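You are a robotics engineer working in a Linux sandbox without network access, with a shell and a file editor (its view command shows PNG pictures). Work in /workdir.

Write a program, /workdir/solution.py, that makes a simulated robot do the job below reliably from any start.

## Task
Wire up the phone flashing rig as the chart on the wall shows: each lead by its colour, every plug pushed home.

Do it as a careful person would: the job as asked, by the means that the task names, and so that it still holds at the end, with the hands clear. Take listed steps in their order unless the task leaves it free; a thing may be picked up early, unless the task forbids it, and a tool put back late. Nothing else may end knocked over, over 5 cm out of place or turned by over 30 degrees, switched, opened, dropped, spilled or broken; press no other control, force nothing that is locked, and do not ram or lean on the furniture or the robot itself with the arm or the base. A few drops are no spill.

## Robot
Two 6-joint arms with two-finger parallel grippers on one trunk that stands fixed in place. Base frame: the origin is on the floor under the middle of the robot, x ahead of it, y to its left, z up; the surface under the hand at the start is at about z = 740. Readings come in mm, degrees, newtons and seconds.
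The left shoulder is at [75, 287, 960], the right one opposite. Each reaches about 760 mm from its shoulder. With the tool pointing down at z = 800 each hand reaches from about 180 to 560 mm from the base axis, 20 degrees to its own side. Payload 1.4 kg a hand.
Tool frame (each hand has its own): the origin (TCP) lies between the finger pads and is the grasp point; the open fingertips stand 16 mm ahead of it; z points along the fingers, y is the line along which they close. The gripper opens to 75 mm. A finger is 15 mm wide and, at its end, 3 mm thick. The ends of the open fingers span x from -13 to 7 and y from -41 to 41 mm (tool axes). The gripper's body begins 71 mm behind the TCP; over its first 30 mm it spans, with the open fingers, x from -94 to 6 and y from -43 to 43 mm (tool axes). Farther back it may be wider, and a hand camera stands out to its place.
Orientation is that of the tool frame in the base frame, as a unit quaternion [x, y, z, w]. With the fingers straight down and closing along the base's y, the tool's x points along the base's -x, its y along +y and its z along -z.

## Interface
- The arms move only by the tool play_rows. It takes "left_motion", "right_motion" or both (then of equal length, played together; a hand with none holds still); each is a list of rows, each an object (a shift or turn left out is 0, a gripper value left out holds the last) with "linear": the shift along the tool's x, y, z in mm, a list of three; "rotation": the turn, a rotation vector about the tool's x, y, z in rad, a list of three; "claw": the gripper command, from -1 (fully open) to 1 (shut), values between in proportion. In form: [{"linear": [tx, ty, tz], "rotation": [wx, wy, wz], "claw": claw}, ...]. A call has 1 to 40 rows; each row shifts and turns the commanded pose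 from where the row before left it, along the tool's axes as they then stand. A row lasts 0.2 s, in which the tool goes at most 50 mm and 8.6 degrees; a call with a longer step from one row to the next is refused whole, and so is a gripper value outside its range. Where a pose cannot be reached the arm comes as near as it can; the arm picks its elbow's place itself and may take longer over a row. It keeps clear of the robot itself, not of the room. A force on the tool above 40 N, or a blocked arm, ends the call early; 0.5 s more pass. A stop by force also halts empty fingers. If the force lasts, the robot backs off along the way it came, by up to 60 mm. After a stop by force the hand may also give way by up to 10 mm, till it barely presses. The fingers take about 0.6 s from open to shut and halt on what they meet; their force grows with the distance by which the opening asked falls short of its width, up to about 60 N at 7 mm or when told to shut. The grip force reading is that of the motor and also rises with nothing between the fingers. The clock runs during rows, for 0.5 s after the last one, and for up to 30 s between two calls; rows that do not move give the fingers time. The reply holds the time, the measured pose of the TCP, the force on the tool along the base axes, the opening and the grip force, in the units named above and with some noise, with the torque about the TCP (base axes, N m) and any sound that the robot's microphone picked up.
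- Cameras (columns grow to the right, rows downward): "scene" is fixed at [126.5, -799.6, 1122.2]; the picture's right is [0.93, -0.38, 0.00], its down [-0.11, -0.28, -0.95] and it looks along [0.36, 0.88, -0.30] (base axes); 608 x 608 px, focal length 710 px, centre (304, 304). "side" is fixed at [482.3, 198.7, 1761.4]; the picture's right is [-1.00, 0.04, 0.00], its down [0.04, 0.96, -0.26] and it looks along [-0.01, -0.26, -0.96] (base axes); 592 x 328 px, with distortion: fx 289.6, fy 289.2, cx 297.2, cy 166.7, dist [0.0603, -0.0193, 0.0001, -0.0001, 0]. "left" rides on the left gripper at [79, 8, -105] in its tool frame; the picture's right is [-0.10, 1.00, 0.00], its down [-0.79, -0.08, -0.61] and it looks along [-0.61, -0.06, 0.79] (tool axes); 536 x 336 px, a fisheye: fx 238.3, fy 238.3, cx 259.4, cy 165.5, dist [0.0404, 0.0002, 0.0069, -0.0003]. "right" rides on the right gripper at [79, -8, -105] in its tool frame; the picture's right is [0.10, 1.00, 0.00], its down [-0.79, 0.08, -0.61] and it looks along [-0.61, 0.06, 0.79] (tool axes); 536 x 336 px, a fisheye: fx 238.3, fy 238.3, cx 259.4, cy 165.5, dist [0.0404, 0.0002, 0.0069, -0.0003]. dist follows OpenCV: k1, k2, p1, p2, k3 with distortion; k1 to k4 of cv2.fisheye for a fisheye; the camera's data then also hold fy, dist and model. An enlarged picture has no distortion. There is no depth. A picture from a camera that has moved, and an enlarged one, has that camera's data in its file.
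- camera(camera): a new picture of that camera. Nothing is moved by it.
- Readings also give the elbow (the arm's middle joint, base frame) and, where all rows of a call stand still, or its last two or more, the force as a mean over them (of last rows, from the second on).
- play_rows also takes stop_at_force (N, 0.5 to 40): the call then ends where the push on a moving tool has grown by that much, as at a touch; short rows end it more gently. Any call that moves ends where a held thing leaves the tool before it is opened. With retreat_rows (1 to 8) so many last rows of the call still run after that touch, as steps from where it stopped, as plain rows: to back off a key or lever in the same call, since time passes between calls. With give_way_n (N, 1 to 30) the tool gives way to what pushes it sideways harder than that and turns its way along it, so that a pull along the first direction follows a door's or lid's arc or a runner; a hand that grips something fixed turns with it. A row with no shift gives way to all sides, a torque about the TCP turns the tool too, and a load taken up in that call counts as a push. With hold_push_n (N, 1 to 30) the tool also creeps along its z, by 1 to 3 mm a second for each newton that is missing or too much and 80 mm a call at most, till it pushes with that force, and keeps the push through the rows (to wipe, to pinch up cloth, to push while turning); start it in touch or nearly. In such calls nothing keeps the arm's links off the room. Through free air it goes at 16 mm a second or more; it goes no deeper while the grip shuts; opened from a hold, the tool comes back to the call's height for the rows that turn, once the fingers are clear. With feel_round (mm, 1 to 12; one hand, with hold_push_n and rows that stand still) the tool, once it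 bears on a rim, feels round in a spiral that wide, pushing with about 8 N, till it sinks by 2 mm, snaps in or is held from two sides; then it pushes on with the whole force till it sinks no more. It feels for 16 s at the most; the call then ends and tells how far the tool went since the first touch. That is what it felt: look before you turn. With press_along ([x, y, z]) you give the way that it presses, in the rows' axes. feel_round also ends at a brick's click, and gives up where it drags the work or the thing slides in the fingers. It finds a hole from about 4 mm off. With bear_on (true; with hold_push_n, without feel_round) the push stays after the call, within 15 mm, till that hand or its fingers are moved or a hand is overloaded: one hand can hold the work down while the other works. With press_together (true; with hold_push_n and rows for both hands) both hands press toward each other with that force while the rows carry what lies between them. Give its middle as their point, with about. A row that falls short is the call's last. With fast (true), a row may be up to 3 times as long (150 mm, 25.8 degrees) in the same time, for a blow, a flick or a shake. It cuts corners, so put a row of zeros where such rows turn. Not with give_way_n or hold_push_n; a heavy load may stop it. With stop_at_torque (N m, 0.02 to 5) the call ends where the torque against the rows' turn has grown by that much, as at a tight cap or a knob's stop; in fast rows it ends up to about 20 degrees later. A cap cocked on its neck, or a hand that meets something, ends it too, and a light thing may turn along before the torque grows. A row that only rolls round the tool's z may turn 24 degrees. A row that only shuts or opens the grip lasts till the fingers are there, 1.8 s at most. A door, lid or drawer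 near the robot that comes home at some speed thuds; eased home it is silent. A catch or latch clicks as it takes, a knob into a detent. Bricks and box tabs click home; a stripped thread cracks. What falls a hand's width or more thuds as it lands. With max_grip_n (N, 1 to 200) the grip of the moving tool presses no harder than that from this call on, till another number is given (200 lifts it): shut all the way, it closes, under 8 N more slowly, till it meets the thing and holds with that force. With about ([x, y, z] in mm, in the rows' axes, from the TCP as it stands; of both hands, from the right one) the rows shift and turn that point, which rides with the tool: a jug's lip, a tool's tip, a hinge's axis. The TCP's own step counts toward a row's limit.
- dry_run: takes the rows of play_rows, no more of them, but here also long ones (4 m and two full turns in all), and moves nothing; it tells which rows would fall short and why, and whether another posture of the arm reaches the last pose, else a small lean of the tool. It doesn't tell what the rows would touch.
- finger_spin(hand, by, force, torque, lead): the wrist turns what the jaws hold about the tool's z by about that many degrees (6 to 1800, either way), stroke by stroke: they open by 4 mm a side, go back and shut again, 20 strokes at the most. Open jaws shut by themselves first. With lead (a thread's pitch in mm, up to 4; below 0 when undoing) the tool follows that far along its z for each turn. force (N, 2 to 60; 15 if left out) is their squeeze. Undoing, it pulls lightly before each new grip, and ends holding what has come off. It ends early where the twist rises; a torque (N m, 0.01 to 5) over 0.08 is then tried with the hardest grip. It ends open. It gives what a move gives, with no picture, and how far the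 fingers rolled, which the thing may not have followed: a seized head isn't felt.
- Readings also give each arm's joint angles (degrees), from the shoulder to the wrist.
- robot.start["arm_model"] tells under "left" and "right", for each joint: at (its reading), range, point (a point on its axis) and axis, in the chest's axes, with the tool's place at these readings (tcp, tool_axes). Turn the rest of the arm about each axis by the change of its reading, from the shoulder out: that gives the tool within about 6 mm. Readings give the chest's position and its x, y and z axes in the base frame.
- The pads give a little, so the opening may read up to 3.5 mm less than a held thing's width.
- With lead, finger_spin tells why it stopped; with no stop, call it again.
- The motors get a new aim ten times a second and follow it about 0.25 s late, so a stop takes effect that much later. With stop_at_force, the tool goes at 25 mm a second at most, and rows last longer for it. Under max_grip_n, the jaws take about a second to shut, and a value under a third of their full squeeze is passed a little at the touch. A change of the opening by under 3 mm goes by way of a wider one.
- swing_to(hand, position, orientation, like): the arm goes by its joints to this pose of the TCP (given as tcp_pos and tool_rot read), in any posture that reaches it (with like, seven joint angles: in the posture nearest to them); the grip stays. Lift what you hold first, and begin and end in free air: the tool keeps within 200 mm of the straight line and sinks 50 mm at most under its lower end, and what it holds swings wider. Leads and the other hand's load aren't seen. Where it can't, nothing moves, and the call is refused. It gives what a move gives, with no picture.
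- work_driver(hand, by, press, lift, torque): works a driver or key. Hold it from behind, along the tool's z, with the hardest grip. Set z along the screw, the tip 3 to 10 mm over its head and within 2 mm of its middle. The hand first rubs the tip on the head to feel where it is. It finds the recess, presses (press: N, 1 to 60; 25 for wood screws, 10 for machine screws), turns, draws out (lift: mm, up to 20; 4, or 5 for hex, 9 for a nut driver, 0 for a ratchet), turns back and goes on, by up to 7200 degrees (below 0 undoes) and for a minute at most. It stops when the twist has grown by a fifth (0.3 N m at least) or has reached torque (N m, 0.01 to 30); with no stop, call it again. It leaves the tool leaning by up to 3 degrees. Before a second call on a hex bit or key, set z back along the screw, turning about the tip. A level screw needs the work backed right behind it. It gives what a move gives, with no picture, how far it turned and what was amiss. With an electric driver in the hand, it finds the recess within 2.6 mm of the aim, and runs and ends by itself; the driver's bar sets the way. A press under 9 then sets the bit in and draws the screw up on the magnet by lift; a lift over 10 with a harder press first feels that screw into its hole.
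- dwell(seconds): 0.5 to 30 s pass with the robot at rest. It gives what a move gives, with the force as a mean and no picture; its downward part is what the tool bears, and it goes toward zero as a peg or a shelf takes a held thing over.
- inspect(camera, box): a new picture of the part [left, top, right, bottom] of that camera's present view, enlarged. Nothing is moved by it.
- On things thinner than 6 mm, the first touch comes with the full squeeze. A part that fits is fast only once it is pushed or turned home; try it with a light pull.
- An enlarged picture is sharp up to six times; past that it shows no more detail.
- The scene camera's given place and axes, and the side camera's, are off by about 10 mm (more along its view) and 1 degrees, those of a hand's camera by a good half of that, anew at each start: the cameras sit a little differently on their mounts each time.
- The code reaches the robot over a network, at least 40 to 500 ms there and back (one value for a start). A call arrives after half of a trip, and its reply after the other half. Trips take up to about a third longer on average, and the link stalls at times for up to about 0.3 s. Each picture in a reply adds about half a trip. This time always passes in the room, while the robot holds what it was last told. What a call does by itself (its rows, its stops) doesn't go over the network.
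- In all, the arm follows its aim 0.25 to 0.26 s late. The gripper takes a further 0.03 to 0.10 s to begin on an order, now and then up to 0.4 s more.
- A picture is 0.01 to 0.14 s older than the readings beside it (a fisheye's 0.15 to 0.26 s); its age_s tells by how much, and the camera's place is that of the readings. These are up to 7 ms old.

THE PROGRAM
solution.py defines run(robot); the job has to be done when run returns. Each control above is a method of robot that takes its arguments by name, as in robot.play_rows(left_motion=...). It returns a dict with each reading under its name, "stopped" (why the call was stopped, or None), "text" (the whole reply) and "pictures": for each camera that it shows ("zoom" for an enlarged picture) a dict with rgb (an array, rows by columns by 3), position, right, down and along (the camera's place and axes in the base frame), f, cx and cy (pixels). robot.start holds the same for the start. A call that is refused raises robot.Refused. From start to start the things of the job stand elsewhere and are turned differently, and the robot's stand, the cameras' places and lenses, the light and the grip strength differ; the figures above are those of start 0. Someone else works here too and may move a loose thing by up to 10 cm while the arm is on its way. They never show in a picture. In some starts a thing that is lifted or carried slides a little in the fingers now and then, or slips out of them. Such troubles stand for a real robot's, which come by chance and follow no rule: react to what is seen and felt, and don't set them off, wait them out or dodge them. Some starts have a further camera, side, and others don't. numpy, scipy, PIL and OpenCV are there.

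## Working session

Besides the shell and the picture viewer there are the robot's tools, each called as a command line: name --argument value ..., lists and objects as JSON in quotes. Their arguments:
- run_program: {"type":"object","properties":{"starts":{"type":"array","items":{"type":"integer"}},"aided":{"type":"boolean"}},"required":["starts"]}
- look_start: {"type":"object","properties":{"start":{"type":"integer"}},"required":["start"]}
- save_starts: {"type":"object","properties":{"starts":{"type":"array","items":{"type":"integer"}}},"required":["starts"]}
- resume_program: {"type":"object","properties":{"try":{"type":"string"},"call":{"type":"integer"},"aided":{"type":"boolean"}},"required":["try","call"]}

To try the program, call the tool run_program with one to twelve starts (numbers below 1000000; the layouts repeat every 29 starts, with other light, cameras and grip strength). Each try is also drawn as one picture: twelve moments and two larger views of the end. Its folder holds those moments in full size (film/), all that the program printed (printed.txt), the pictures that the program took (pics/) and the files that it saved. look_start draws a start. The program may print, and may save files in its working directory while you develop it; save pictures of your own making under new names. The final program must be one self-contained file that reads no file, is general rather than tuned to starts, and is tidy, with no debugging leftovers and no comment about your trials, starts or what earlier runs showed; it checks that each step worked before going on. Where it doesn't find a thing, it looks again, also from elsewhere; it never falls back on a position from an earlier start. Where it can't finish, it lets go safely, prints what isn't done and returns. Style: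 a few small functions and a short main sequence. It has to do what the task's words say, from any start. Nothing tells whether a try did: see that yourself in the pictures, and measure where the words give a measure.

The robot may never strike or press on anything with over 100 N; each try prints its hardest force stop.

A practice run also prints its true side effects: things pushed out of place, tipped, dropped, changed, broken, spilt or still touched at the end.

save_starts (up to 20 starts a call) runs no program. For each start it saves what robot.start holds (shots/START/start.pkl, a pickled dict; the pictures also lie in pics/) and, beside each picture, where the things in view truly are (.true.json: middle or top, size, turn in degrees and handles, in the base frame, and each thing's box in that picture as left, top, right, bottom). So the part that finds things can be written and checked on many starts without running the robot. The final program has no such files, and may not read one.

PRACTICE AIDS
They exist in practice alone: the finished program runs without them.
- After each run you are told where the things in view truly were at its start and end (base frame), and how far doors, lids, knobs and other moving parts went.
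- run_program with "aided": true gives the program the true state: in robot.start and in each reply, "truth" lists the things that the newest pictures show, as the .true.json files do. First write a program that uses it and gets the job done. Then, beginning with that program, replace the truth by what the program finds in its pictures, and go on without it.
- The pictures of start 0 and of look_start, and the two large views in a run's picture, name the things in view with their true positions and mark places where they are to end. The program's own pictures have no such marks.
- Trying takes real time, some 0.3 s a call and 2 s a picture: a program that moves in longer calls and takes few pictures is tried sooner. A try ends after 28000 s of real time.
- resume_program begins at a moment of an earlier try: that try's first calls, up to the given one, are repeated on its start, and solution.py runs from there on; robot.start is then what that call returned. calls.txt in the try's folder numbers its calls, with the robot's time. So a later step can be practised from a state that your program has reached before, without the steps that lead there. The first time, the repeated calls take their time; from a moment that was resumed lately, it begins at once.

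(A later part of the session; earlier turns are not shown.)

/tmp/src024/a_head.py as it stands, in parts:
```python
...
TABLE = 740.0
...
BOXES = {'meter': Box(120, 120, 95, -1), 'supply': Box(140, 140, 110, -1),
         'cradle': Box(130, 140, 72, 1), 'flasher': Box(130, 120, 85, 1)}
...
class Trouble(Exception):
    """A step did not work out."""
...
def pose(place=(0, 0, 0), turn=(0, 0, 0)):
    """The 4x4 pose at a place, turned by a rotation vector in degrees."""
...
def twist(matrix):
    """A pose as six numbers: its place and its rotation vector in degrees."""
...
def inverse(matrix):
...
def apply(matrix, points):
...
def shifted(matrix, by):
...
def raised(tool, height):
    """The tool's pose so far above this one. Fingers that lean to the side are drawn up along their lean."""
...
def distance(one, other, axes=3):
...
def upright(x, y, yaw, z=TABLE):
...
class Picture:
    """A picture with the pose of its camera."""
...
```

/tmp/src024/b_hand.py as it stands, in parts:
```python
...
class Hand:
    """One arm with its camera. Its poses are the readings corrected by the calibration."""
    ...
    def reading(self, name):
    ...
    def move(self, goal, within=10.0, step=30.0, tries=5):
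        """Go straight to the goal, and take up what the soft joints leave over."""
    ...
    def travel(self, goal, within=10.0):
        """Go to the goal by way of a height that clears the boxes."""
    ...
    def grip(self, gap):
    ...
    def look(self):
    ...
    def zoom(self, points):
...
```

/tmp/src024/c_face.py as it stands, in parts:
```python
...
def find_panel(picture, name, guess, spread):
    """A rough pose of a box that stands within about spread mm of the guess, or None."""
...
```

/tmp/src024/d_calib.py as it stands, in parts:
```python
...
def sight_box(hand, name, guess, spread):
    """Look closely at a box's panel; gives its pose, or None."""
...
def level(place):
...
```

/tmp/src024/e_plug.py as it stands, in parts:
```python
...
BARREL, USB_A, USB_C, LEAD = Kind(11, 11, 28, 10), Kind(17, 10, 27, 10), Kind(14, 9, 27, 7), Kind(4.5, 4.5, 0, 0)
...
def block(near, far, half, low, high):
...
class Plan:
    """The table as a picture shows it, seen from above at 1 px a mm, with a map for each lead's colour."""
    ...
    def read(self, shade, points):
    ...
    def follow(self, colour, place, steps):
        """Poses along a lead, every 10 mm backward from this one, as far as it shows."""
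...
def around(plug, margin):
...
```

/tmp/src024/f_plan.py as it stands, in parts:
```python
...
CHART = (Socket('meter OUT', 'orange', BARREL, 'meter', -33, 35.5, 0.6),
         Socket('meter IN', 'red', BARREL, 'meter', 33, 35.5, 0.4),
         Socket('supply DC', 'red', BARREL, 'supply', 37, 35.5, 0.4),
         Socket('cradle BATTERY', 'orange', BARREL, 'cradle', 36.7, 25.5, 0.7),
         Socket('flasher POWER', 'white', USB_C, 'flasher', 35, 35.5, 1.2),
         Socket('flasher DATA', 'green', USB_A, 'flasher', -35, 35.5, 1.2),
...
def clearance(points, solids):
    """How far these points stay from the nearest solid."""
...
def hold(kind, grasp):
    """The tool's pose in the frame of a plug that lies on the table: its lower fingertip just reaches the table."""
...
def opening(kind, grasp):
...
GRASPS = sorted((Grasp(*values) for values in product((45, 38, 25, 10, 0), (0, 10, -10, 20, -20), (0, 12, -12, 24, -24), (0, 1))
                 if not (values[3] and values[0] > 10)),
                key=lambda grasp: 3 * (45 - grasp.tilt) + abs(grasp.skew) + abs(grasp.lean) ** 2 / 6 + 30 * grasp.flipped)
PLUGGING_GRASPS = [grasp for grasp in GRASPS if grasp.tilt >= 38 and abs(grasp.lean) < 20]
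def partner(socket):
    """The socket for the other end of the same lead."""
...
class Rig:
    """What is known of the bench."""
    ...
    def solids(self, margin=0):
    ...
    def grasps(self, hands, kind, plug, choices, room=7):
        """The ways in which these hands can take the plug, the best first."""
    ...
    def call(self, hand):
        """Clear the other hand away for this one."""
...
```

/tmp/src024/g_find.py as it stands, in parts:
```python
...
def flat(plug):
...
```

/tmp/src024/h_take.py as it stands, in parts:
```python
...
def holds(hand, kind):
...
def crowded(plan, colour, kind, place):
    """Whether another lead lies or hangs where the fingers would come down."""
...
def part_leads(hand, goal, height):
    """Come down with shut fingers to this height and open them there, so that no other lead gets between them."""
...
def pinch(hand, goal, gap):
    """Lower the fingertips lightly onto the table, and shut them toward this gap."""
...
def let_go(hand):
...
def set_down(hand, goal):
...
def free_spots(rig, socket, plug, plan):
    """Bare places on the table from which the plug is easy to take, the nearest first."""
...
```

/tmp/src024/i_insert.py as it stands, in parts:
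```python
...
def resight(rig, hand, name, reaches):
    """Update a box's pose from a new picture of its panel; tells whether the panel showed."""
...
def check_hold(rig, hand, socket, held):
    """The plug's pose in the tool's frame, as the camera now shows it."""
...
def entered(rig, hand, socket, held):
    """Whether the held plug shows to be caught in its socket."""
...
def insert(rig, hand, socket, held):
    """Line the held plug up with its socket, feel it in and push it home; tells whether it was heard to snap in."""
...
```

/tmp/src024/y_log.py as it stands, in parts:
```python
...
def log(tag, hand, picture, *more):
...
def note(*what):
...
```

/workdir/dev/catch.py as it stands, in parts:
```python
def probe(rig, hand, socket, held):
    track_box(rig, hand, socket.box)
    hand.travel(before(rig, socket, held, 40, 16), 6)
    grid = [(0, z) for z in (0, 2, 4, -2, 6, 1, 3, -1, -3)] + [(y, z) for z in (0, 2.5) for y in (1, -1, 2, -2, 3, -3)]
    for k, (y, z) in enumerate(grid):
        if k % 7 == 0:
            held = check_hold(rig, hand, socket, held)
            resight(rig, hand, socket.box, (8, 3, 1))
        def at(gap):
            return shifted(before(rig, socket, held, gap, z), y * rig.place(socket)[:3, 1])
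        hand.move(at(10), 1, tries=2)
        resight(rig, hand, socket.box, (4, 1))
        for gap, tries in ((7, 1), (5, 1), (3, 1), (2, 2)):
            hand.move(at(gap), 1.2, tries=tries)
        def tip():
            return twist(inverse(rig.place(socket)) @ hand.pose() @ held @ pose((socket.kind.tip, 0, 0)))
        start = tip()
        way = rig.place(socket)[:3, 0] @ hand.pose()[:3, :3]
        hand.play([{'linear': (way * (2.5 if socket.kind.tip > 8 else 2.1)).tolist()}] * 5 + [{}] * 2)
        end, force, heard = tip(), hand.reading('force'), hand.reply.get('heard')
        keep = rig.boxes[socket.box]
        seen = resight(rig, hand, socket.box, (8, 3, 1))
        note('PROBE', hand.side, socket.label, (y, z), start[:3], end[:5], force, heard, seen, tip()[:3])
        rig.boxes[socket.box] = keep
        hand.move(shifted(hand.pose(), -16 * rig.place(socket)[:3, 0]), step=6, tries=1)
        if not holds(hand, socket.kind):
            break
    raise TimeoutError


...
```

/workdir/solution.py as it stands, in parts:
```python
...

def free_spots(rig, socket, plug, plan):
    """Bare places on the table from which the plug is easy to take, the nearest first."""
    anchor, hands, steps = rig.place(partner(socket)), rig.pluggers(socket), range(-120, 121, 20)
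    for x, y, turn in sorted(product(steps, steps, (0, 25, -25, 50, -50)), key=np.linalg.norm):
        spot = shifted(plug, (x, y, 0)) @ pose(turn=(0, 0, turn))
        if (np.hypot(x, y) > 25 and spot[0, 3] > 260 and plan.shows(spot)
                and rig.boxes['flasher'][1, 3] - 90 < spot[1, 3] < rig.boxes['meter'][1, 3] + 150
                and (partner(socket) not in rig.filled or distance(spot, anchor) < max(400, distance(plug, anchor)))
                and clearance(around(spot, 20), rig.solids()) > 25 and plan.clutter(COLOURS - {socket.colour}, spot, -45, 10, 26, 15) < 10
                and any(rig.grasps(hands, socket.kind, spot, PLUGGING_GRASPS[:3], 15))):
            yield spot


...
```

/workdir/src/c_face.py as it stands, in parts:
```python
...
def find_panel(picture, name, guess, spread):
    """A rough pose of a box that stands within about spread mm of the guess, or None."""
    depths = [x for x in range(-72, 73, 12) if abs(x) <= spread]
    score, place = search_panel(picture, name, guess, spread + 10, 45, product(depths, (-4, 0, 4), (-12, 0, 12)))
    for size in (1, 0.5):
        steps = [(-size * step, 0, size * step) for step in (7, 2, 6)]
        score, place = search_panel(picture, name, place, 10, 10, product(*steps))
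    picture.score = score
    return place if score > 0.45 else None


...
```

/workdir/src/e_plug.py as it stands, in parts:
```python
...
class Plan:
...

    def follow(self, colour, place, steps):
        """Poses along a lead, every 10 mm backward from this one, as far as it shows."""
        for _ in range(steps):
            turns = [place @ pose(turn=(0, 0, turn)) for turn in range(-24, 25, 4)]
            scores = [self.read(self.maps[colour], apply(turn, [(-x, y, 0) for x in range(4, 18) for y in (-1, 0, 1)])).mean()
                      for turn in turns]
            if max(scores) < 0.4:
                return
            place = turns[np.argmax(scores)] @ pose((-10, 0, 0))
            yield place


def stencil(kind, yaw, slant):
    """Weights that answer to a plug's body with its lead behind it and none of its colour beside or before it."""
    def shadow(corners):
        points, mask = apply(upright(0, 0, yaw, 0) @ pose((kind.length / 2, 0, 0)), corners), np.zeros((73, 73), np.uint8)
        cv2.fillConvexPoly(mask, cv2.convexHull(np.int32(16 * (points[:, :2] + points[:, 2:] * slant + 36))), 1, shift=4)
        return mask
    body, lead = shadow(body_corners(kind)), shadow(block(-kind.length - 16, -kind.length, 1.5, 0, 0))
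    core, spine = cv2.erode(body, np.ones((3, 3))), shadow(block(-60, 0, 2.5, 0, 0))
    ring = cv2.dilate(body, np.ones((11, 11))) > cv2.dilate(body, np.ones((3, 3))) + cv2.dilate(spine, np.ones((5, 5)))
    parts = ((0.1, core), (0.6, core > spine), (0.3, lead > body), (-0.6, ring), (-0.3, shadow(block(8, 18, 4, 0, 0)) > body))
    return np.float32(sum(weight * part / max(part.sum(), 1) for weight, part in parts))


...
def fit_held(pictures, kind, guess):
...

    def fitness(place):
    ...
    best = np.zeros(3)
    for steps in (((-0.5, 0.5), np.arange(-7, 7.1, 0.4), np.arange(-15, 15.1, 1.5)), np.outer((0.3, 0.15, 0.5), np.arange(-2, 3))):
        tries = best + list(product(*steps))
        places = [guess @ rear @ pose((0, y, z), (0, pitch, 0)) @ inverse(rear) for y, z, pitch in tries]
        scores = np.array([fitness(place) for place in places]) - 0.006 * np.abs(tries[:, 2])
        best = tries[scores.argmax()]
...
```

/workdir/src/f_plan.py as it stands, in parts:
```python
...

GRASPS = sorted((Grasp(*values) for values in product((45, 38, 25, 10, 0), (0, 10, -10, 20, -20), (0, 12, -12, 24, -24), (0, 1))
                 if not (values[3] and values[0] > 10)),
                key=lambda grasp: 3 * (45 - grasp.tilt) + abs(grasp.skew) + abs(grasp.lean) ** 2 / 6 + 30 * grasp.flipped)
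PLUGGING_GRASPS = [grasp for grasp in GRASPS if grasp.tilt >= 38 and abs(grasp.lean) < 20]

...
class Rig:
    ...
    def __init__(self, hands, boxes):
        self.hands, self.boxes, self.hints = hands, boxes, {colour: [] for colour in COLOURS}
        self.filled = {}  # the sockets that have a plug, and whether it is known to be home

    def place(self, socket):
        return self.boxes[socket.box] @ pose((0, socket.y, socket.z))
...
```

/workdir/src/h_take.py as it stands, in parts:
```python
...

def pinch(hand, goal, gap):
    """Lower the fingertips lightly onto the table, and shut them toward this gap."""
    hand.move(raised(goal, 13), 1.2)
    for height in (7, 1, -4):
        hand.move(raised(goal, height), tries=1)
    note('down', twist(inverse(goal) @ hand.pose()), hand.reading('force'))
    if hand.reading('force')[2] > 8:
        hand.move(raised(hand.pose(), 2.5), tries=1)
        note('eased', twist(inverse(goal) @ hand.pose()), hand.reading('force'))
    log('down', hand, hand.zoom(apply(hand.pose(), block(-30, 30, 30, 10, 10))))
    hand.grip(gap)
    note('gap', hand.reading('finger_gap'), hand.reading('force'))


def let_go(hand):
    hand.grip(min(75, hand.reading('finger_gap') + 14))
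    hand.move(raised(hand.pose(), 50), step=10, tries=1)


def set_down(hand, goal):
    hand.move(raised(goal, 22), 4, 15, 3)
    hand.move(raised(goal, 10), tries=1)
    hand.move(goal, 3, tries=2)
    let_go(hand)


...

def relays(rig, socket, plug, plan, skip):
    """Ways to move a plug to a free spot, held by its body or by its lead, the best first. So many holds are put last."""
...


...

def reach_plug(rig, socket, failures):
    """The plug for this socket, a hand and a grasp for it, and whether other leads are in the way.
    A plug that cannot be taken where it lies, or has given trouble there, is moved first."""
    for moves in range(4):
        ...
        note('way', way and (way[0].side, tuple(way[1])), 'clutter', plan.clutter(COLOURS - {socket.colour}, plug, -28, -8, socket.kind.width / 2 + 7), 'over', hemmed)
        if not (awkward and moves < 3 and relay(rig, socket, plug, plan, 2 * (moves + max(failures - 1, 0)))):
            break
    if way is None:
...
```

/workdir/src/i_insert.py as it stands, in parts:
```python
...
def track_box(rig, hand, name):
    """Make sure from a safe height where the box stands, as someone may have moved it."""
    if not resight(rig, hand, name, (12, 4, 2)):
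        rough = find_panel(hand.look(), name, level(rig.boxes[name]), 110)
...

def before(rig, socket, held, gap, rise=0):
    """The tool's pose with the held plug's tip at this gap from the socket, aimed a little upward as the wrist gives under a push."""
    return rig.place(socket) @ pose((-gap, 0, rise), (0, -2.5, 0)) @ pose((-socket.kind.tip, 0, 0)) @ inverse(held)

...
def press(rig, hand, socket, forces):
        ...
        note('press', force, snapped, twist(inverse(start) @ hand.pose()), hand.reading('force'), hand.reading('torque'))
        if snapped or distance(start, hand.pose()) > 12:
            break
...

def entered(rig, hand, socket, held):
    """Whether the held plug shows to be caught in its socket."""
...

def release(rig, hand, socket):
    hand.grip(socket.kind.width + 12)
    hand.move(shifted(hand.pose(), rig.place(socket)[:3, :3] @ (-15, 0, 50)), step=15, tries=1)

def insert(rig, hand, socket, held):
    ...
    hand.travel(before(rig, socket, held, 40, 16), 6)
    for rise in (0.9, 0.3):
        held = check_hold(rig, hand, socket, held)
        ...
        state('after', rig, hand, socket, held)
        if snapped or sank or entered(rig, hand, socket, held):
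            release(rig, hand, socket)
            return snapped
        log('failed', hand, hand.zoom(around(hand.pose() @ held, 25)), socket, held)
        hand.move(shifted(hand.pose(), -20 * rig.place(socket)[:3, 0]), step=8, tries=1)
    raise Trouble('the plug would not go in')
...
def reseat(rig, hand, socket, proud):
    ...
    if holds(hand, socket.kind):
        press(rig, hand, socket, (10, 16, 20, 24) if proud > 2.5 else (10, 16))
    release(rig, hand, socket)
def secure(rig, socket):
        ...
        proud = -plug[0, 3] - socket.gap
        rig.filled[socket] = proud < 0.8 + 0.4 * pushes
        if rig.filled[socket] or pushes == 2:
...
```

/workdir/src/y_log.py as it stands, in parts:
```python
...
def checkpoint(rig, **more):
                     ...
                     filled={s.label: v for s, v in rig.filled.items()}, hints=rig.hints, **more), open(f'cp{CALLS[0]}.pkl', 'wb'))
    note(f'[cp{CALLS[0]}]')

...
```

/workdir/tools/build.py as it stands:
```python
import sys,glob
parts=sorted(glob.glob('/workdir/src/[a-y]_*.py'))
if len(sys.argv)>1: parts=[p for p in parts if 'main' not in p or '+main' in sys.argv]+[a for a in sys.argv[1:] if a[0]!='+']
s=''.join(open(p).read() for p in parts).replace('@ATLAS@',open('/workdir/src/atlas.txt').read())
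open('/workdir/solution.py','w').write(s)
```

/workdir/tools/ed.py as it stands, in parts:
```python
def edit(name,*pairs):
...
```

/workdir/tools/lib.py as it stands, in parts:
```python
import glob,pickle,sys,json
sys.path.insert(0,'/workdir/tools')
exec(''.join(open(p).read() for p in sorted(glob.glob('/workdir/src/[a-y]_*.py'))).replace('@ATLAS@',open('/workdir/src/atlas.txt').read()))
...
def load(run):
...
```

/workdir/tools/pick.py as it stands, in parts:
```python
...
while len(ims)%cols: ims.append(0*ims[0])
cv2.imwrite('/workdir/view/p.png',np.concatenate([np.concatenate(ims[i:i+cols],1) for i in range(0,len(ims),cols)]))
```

```bash
cd /workdir && cat tools/ed.py && cat > /tmp/e1.py <<'E'
import sys; sys.path.insert(0,'/workdir/tools')
from ed import edit
def between(name,a,b):
    import glob
    s=open(glob.glob(f'/workdir/src/{name}*.py')[0]).read(); i=s.index(a); return s[i:s.index(b,i)]
edit('e_plug',(between('e_plug','    def follow(','\n\ndef stencil'),'''    def strands(self, colour):
        """Poses on a lead of this colour, about every 20 mm."""
        points, found = self.corner + np.argwhere(self.maps[colour] > 0.6)[:, ::-1], []
        for middle in points[::10]:
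            patch = points[np.linalg.norm(points - middle, axis=1) < 12]
            (thin, long), axes = np.linalg.eigh(np.cov(patch.T, bias=True))
            place = upright(*patch.mean(0), np.degrees(np.arctan2(*axes[::-1, 1])), TABLE + LEAD.height / 2)
            if thin < 4 and long > 35 and all(distance(place, other) > 18 for other in found):
                found.append(place)
        return found
'''),
('np.arange(-15, 15.1, 1.5)','np.arange(-33, 33.1, 1.5)'),
('- 0.006 * np.abs(tries[:, 2])','- 0.006 * np.minimum(np.abs(tries[:, 2]), 15)'))
edit('f_plan',('product((45, 38, 25, 10, 0), (0, 10, -10, 20, -20), (0, 12, -12, 24, -24), (0, 1))','product((45, 38, 25, 10, -10), (0, 10, -10, 20, -20), (0, 12, -12), (0, 1))'),
('PLUGGING_GRASPS = [grasp for grasp in GRASPS if grasp.tilt >= 38 and abs(grasp.lean) < 20]','''PLUGGING_GRASPS = [grasp for grasp in GRASPS if grasp.tilt >= 38]
MOVING_GRASPS = sorted(GRASPS, key=PLUGGING_GRASPS.__contains__)
TOWING_GRASPS = [grasp for grasp in MOVING_GRASPS if not grasp.lean]'''),
('''and whether it is known to be home
''','''and whether it is known to be home
        self.moved = []  # where plugs lay that had to be moved
'''))
edit('h_take',(between('h_take','def pinch(','\n\ndef let_go'),'''def pinch(hand, goal, gap):
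    """Lower the fingertips lightly onto the table, and shut them toward this gap."""
    hand.move(raised(goal, 13), 1.2)
    for height in (7, 3, -1, -4):
        if hand.reading('force')[2] < 6:
            hand.move(raised(goal, height), tries=1)
    note('down', twist(inverse(goal) @ hand.pose()), hand.reading('force'))
    log('down', hand, hand.zoom(apply(hand.pose(), block(-30, 30, 30, 10, 10))))
    hand.grip(gap)
    note('gap', hand.reading('finger_gap'), hand.reading('force'))
'''),
('''    hand.move(raised(goal, 10), tries=1)
    hand.move(goal, 3, tries=2)
''','''    for height in (10, 4):
        hand.move(raised(goal, height), tries=1)
'''),
(between('h_take','def relays(','\n\ndef reach_plug'),'''def tows(rig, socket, plug, plan):
    """Holds on a plug's lead, and where to draw them so that it follows away from the boxes. A plugged-in end stays slack."""
    anchor, found = rig.place(partner(socket)), []
    for place in plan.strands(socket.colour):
        reach = distance(place, plug)
        end = shifted(place, (place - plug)[:3, 3] * (40, 40, 0) / reach - (60, 0, 0))
        slack = partner(socket) not in rig.filled or distance(place, anchor) > reach + 40 and distance(end, anchor) + 1.5 * reach < 430
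        if slack and 35 < reach < 220 and end[0, 3] > 240:
            found.append((reach + 80 * sum(crowded(plan, socket.colour, LEAD, spot) for spot in (place, end)), place, end))
    return [(place, end) for _, place, end in sorted(found, key=lambda item: item[0])]


def moving_grasps(rig, kind, place, ends):
    """Ways to take a plug or a lead at this place and put it at one of these ends: the hand, its grasp and the end."""
    hands = sorted(rig.hands, key=lambda hand: -hand.sign * place[1, 3])
    for room in (12, 4):
        for hand, grasp in islice(rig.grasps(hands, kind, place, TOWING_GRASPS if kind == LEAD else MOVING_GRASPS, room), 6):
            for end in ends:
                if any(rig.grasps([hand], kind, end, [grasp], 10)):
                    yield hand, grasp, end


def relays(rig, socket, plug, plan):
    """Ways to move a plug into the open, the best first: by its body to a free spot, else by its lead."""
    choices = [(socket.kind, plug, list(islice(free_spots(rig, socket, plug, plan), 12)))]
    if clearance(around(plug, 20), rig.solids()) < 50:
        choices += [(LEAD, place, [end]) for place, end in tows(rig, socket, plug, plan)]
    for kind, place, ends in choices:
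        for way in islice(moving_grasps(rig, kind, place, ends), 1):
            yield kind, place, *way


def relay(rig, socket, plug, plan):
    """Move a plug that lies awkwardly, by another hold if it has stayed put before; tells whether there was a way to."""
    tried = sum(distance(plug, other) < 15 for other in rig.moved)
    ways = list(islice(relays(rig, socket, plug, plan), tried + 1))
    if not ways:
        note('no relay')
        return False
    kind, place, hand, grasp, end = ways[tried % len(ways)]
    note('relay', hand.side, kind.width, twist(inverse(plug) @ place), grasp, 'to', twist(end @ inverse(place) @ plug), tried)
    start = place @ hold(kind, grasp)
    rig.moved.append(plug)
    rig.call(hand).grip(opening(kind, grasp) + 3)
    hand.travel(raised(start, 60), 4)
    if crowded(plan, socket.colour, kind, place):
        part_leads(hand, start, kind.height + 2)
    pinch(hand, start, 0.7 * kind.width)
    goal = end @ inverse(place) @ hand.pose()
    hand.move(raised(hand.pose(), 20), step=8, tries=1)
    set_down(hand, goal)
    rig.hints[socket.colour].append(end @ inverse(place) @ plug)
    return True
'''),
('relay(rig, socket, plug, plan, 2 * (moves + max(failures - 1, 0)))','relay(rig, socket, plug, plan)'))
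edit('i_insert',(between('i_insert','    if not resight(rig, hand, name, (12, 4, 2)):','\n\ndef before'),'''    if resight(rig, hand, name, (12, 4, 2)):
        return
    for back in (0, 90):
        hand.move(shifted(hand.pose(), (-back, 0, 0)), step=12, tries=1)
        rough = find_panel(hand.look(), name, level(rig.boxes[name]), 110)
        place = None if rough is None else sight_box(hand, name, level(rough), 36)
        note('refound', None if place is None else twist(inverse(rig.boxes[name]) @ place))
        if place is not None:
            rig.boxes[name] = level(place)
            return
    raise Trouble(f'the {name} cannot be seen')
'''),
('def before(rig, socket, held, gap, rise=0):','def before(rig, socket, held, gap, rise=0, aside=0):'),
('pose((-gap, 0, rise), (0, -2.5, 0))','pose((-gap, aside, rise), (0, -2.5, 0))'),
(between('i_insert','def entered(','\n\ndef release'),'''def line_up(rig, hand, socket, held, aside):
    """Bring the held plug's tip up to its socket, by sight, as the joints have play that the readings do not show.
    The aim is a little high, because a tip that meets the panel slides down it."""
    sighted = False
    for reaches, gaps in (((8, 3, 1), (18, 12, 10)), ((3, 1), (8, 6, 5)), ((3, 1), (3.5, 2))):
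        sighted |= resight(rig, hand, socket.box, reaches)
        for gap in gaps:
            hand.move(before(rig, socket, held, gap, 2, aside), tries=1)
    if not sighted:
        raise Trouble('the socket cannot be seen')
    for _ in range(3):
        _, y, z = apply(inverse(rig.place(socket)) @ hand.pose() @ held, (socket.kind.tip, 0, 0))
        if abs(y - aside) > 0.6 or abs(z - 2) > 1.5:
            hand.move(before(rig, socket, held, 1.5, 2, aside), tries=1)


def sunk(rig, hand, socket, held):
    """How far the held plug's tip shows to be behind the panel, and how far off the socket's axis."""
    if not resight(rig, hand, socket.box, (8, 3, 1)):
        return 0, 0
    x, y, z = apply(inverse(rig.place(socket)) @ hand.pose() @ held, (-17, 0, 0))
    note('entered', True, x + 17 + socket.kind.tip, y, z)
    return x + 17 + socket.kind.tip, np.hypot(y, z)
'''),
(between('i_insert','    for rise in (0.9, 0.3):',"        note(f'[cp"),'''    for aside in (0, 0, 1.2, -1.2):
        held = check_hold(rig, hand, socket, held)
        line_up(rig, hand, socket, held, aside)
'''),
('''        if snapped or sank or entered(rig, hand, socket, held):
''','''        depth, off = (np.inf, 0) if snapped or sank else sunk(rig, hand, socket, held)
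        if depth > 1.5 and off < 4:
'''),
('''        hand.move(shifted(hand.pose(), -20 *''','''        held = held @ pose((-np.clip(depth - 1.5, 0, 5), 0, 0))
        hand.move(shifted(hand.pose(), -20 *'''),
('''    if not holds(hand, socket.kind):
        let_go(hand)''','''    source = hand.pose()
    if not holds(hand, socket.kind):
        let_go(hand)'''),
('if snapped or distance(start, hand.pose()) > 12:','if snapped or distance(start, hand.pose()) > 10:'),
('(10, 16, 20, 24) if proud > 2.5 else (10, 16))','(10, 16, 20, 24) if proud > 2.5 else (7, 12))'),
('proud < 0.8 + 0.4 * pushes','proud < 1 + 0.3 * pushes'))
edit('c_face',('''    depths = [x for x in range(-72, 73, 12) if abs(x) <= spread]
''','''    depths, yaws = [x for x in range(-108, 109, 12) if abs(x) <= spread], range(-24, 25, 12) if spread > 50 else (-12, 0, 12)
'''),('product(depths, (-4, 0, 4), (-12, 0, 12))','product(depths, (-4, 0, 4), yaws)'))
edit('y_log',('0, 1500','0, 1900'))
E
python3 /tmp/e1.py && cat > tools/replan.py <<'E'
# replan.py run:label:nth ... : plan relays offline
import sys; sys.path.insert(0,'/workdir/tools')
from lib import *
import lib, time
lib.note=lambda *a: print(*a)
ims=[]
for spec in sys.argv[1:]:
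    run,lab,nth=spec.split(':'); D=load(run); L=D['log']
    class R: start=D['start']
    hands=Hand(R,'left'),Hand(R,'right')
    for h,(m,o) in zip(hands,D['cal']): h.mount,h.offsets=m,o
    sock=[s for s in CHART if s.label.endswith(lab)][0]
    idx=[i for i,e in enumerate(L) if e['tag']=='examine' and e['more'][0]==sock.label and e['more'][1] is not None and L[i+1]['tag'] in('down','high','part') ] or [i for i,e in enumerate(L) if e['tag']=='examine' and e['more'][0]==sock.label and e['more'][1] is not None][-1:]
    i=idx[int(nth)]; plug=flat(L[i]['more'][1]); o=[e for e in L[:i] if e['tag']=='over'][-1]
    boxes={k:level([e for e in L[:i] if e['tag'] in('panel','sight') and e['more'][0]==k and e['more'][1] is not None][-1]['more'][1]) for k in BOXES}
    rig=Rig(hands,boxes); rig.filled={s:True for s in CHART[:CHART.index(sock)]}
    pic=Picture(o['data'],o['pose']); plan=Plan(pic,rig.solids(6),(400,pic.pose[1,3]),(220,220))
    print(spec,twist(plug)[[0,1,5]]); t=time.time()
    im=np.uint8(255*(plan.rgb[...,::-1]/255.)**.7*(.6+.4*plan.seen[...,None])).copy()
    px=lambda p:tuple(np.int32(p[:2,3]-plan.corner).tolist())
    for p in plan.strands(sock.colour): cv2.circle(im,px(p),2,(255,0,255),-1)
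    for k,(kind,place,hand,grasp,end) in enumerate(islice(lib.relays(rig,sock,plug,plan),3)):
        print('  ',kind.width,hand.side,tuple(grasp),twist(place)[[0,1,5]],twist(end)[[0,1,5]],round(time.time()-t,1))
        cv2.arrowedLine(im,px(place),px(end),[(255,0,0),(255,255,0),(0,0,0)][k],2 if k==0 else 1)
    ims.append(im.transpose(1,0,2)[::-1,::-1])
while len(ims)%3: ims.append(0*ims[0])
cv2.imwrite('/workdir/view/p.png',np.concatenate([np.concatenate(ims[i:i+3],1) for i in range(0,len(ims),3)]))
E
python3 tools/replan.py 024_17:POWER:0 024_17:IN:0 024_22:PHONE:0 024_28:DATA:0 022_7:POWER:0 022_2:PHONE:0
```

```text
def edit(name,*pairs):
    p=f'/workdir/src/{name}.py'; s=open(p).read()
    for a,b in pairs:
        assert s.count(a)==1,(name,a,s.count(a))
        s=s.replace(a,b)
    open(p,'w').write(s)
def between(name,a,b):
    s=open(f'/workdir/src/{name}.py').read(); i=s.index(a); return s[i:s.index(b,i) if b else None]Traceback (most recent call last):
  File "/workdir/tools/replan.py", line 13, in <module>
    idx=[i for i,e in enumerate(L) if e['tag']=='examine' and e['more'][0]==sock.label and e['more'][1] is not None and L[i+1]['tag'] in('down','high','part') ] or [i for i,e in enumerate(L) if e['tag']=='examine' and e['more'][0]==sock.label and e['more'][1] is not None][-1:]
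                                                                                                                        ~^^^^^
IndexError: list index out of range
```

View /workdir/view/p.png

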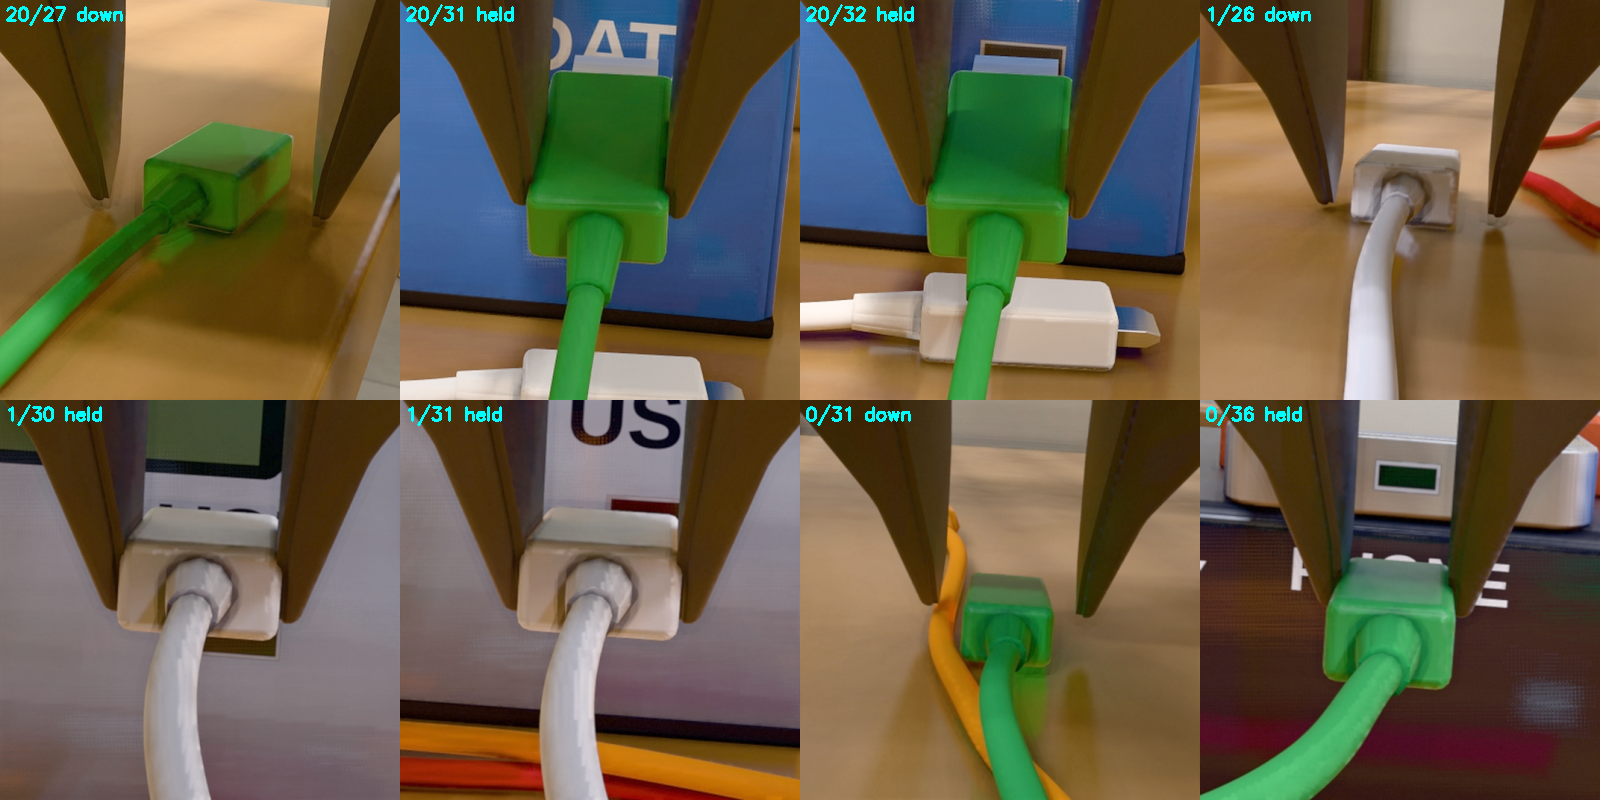

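```bash
cd /workdir && sed -i "s/is not None and L\[i+1\]\['tag'\] in/is not None and i+1<len(L) and L[i+1]['tag'] in/" tools/replan.py && python3 tools/replan.py 024_17:POWER:0 024_17:IN:0 024_22:PHONE:0 024_28:DATA:0 022_7:POWER:0 022_2:PHONE:0
```

```text
024_17:POWER:0 [482.   -4.3 -97.4]
   4.5 right (25, 10, 0, 0) [387.   76.9  45.7] [296.6 102.9  45.7] 4.0
   4.5 left (25, 0, 0, 0) [399.8  92.3  52.6] [313.9 122.8  52.6] 4.1
   4.5 left (25, 20, 0, 0) [ 373.    65.  -143.6] [ 279.3   86.4 -143.6] 4.2
024_17:IN:0 [448.  277.6  90.2]
   11 left (25, -10, -12, 0) [448.  277.6  90.2] [408.  297.6  65.2] 0.8
   4.5 left (10, -20, 0, 1) [448.1 200.   97.1] [388.2 160.   97.1] 1.1
   4.5 left (10, -20, 0, 1) [450.5 180.5  95.1] [391.5 140.5  95.1] 1.2
024_22:PHONE:0 [ 272.1 -112.8   37.4]
   14 right (10, 10, 12, 0) [ 272.1 -112.8   37.4] [ 292.1 -132.8   62.4] 1.3
024_28:DATA:0 [ 239.1 -218.2  -95.7]
   17 left (25, 0, 0, 0) [ 239.1 -218.2  -95.7] [ 319.1 -218.2  -45.7] 2.9
022_7:POWER:0 [546.6 -82.2 -65.9]
   4.5 right (-10, -20, 0, 0) [490.1 -19.2 176.6] [403.4  10.6 176.6] 2.0
   4.5 right (-10, -20, 0, 0) [433.9 -11.5 172.4] [340.    9.8 172.4] 2.3
   4.5 right (-10, -20, 0, 0) [472.1 -17.2 172.5] [382.    9.  172.5] 2.7
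022_2:PHONE:0 [246.3 -66.1  69.3]
   14 right (25, 10, 0, 0) [246.3 -66.1  69.3] [266.3 -86.1  94.3] 1.1
```

View /workdir/view/p.png

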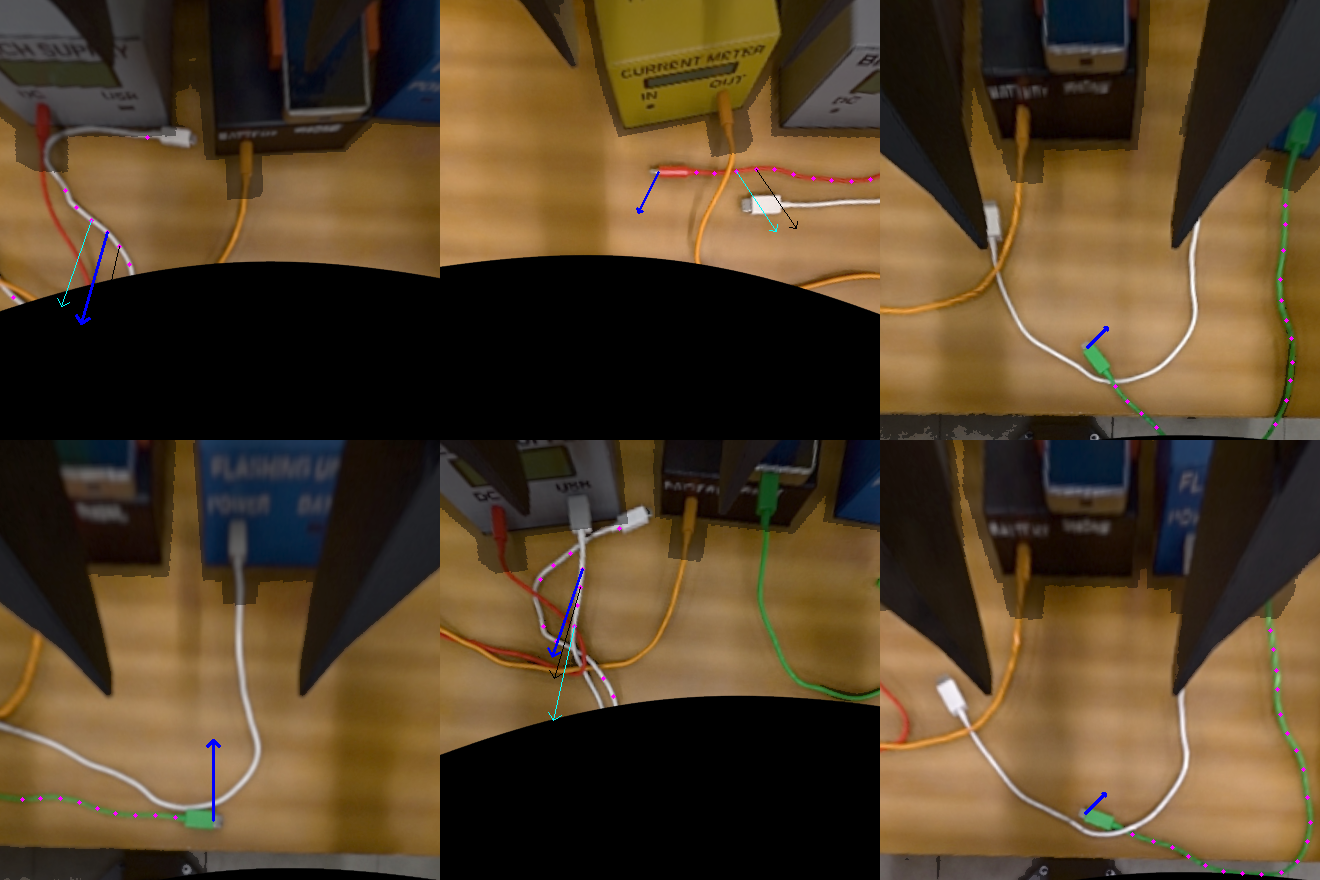

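```bash
cd /workdir && python3 - <<'E'
import sys; sys.path.insert(0,'/workdir/tools')
from ed import *
edit('h_take',('def free_spots(rig, socket, plug, plan):\n    """Bare places on the table from which the plug is easy to take, the nearest first."""','def free_spots(rig, socket, plug, plan, least):\n    """Bare places on the table, at least so far off, from which the plug is easy to take, the nearest first."""'),
('np.hypot(x, y) > 25','np.hypot(x, y) > least'),
('def relays(rig, socket, plug, plan):','def relays(rig, socket, plug, plan, least):'),
('free_spots(rig, socket, plug, plan), 12)','free_spots(rig, socket, plug, plan, least), 12)'),
('relays(rig, socket, plug, plan), tried + 1)','relays(rig, socket, plug, plan, 35 + 25 * (tried % 3)), tried + 1)'),
('by another hold if','in another way if'))
E
sed -i 's/lib.relays(rig,sock,plug,plan)/lib.relays(rig,sock,plug,plan,35)/' tools/replan.py; python3 tools/build.py && python3 -m pyflakes solution.py 2>&1 | head
```

```text
python3.13: No module named pyflakes
```

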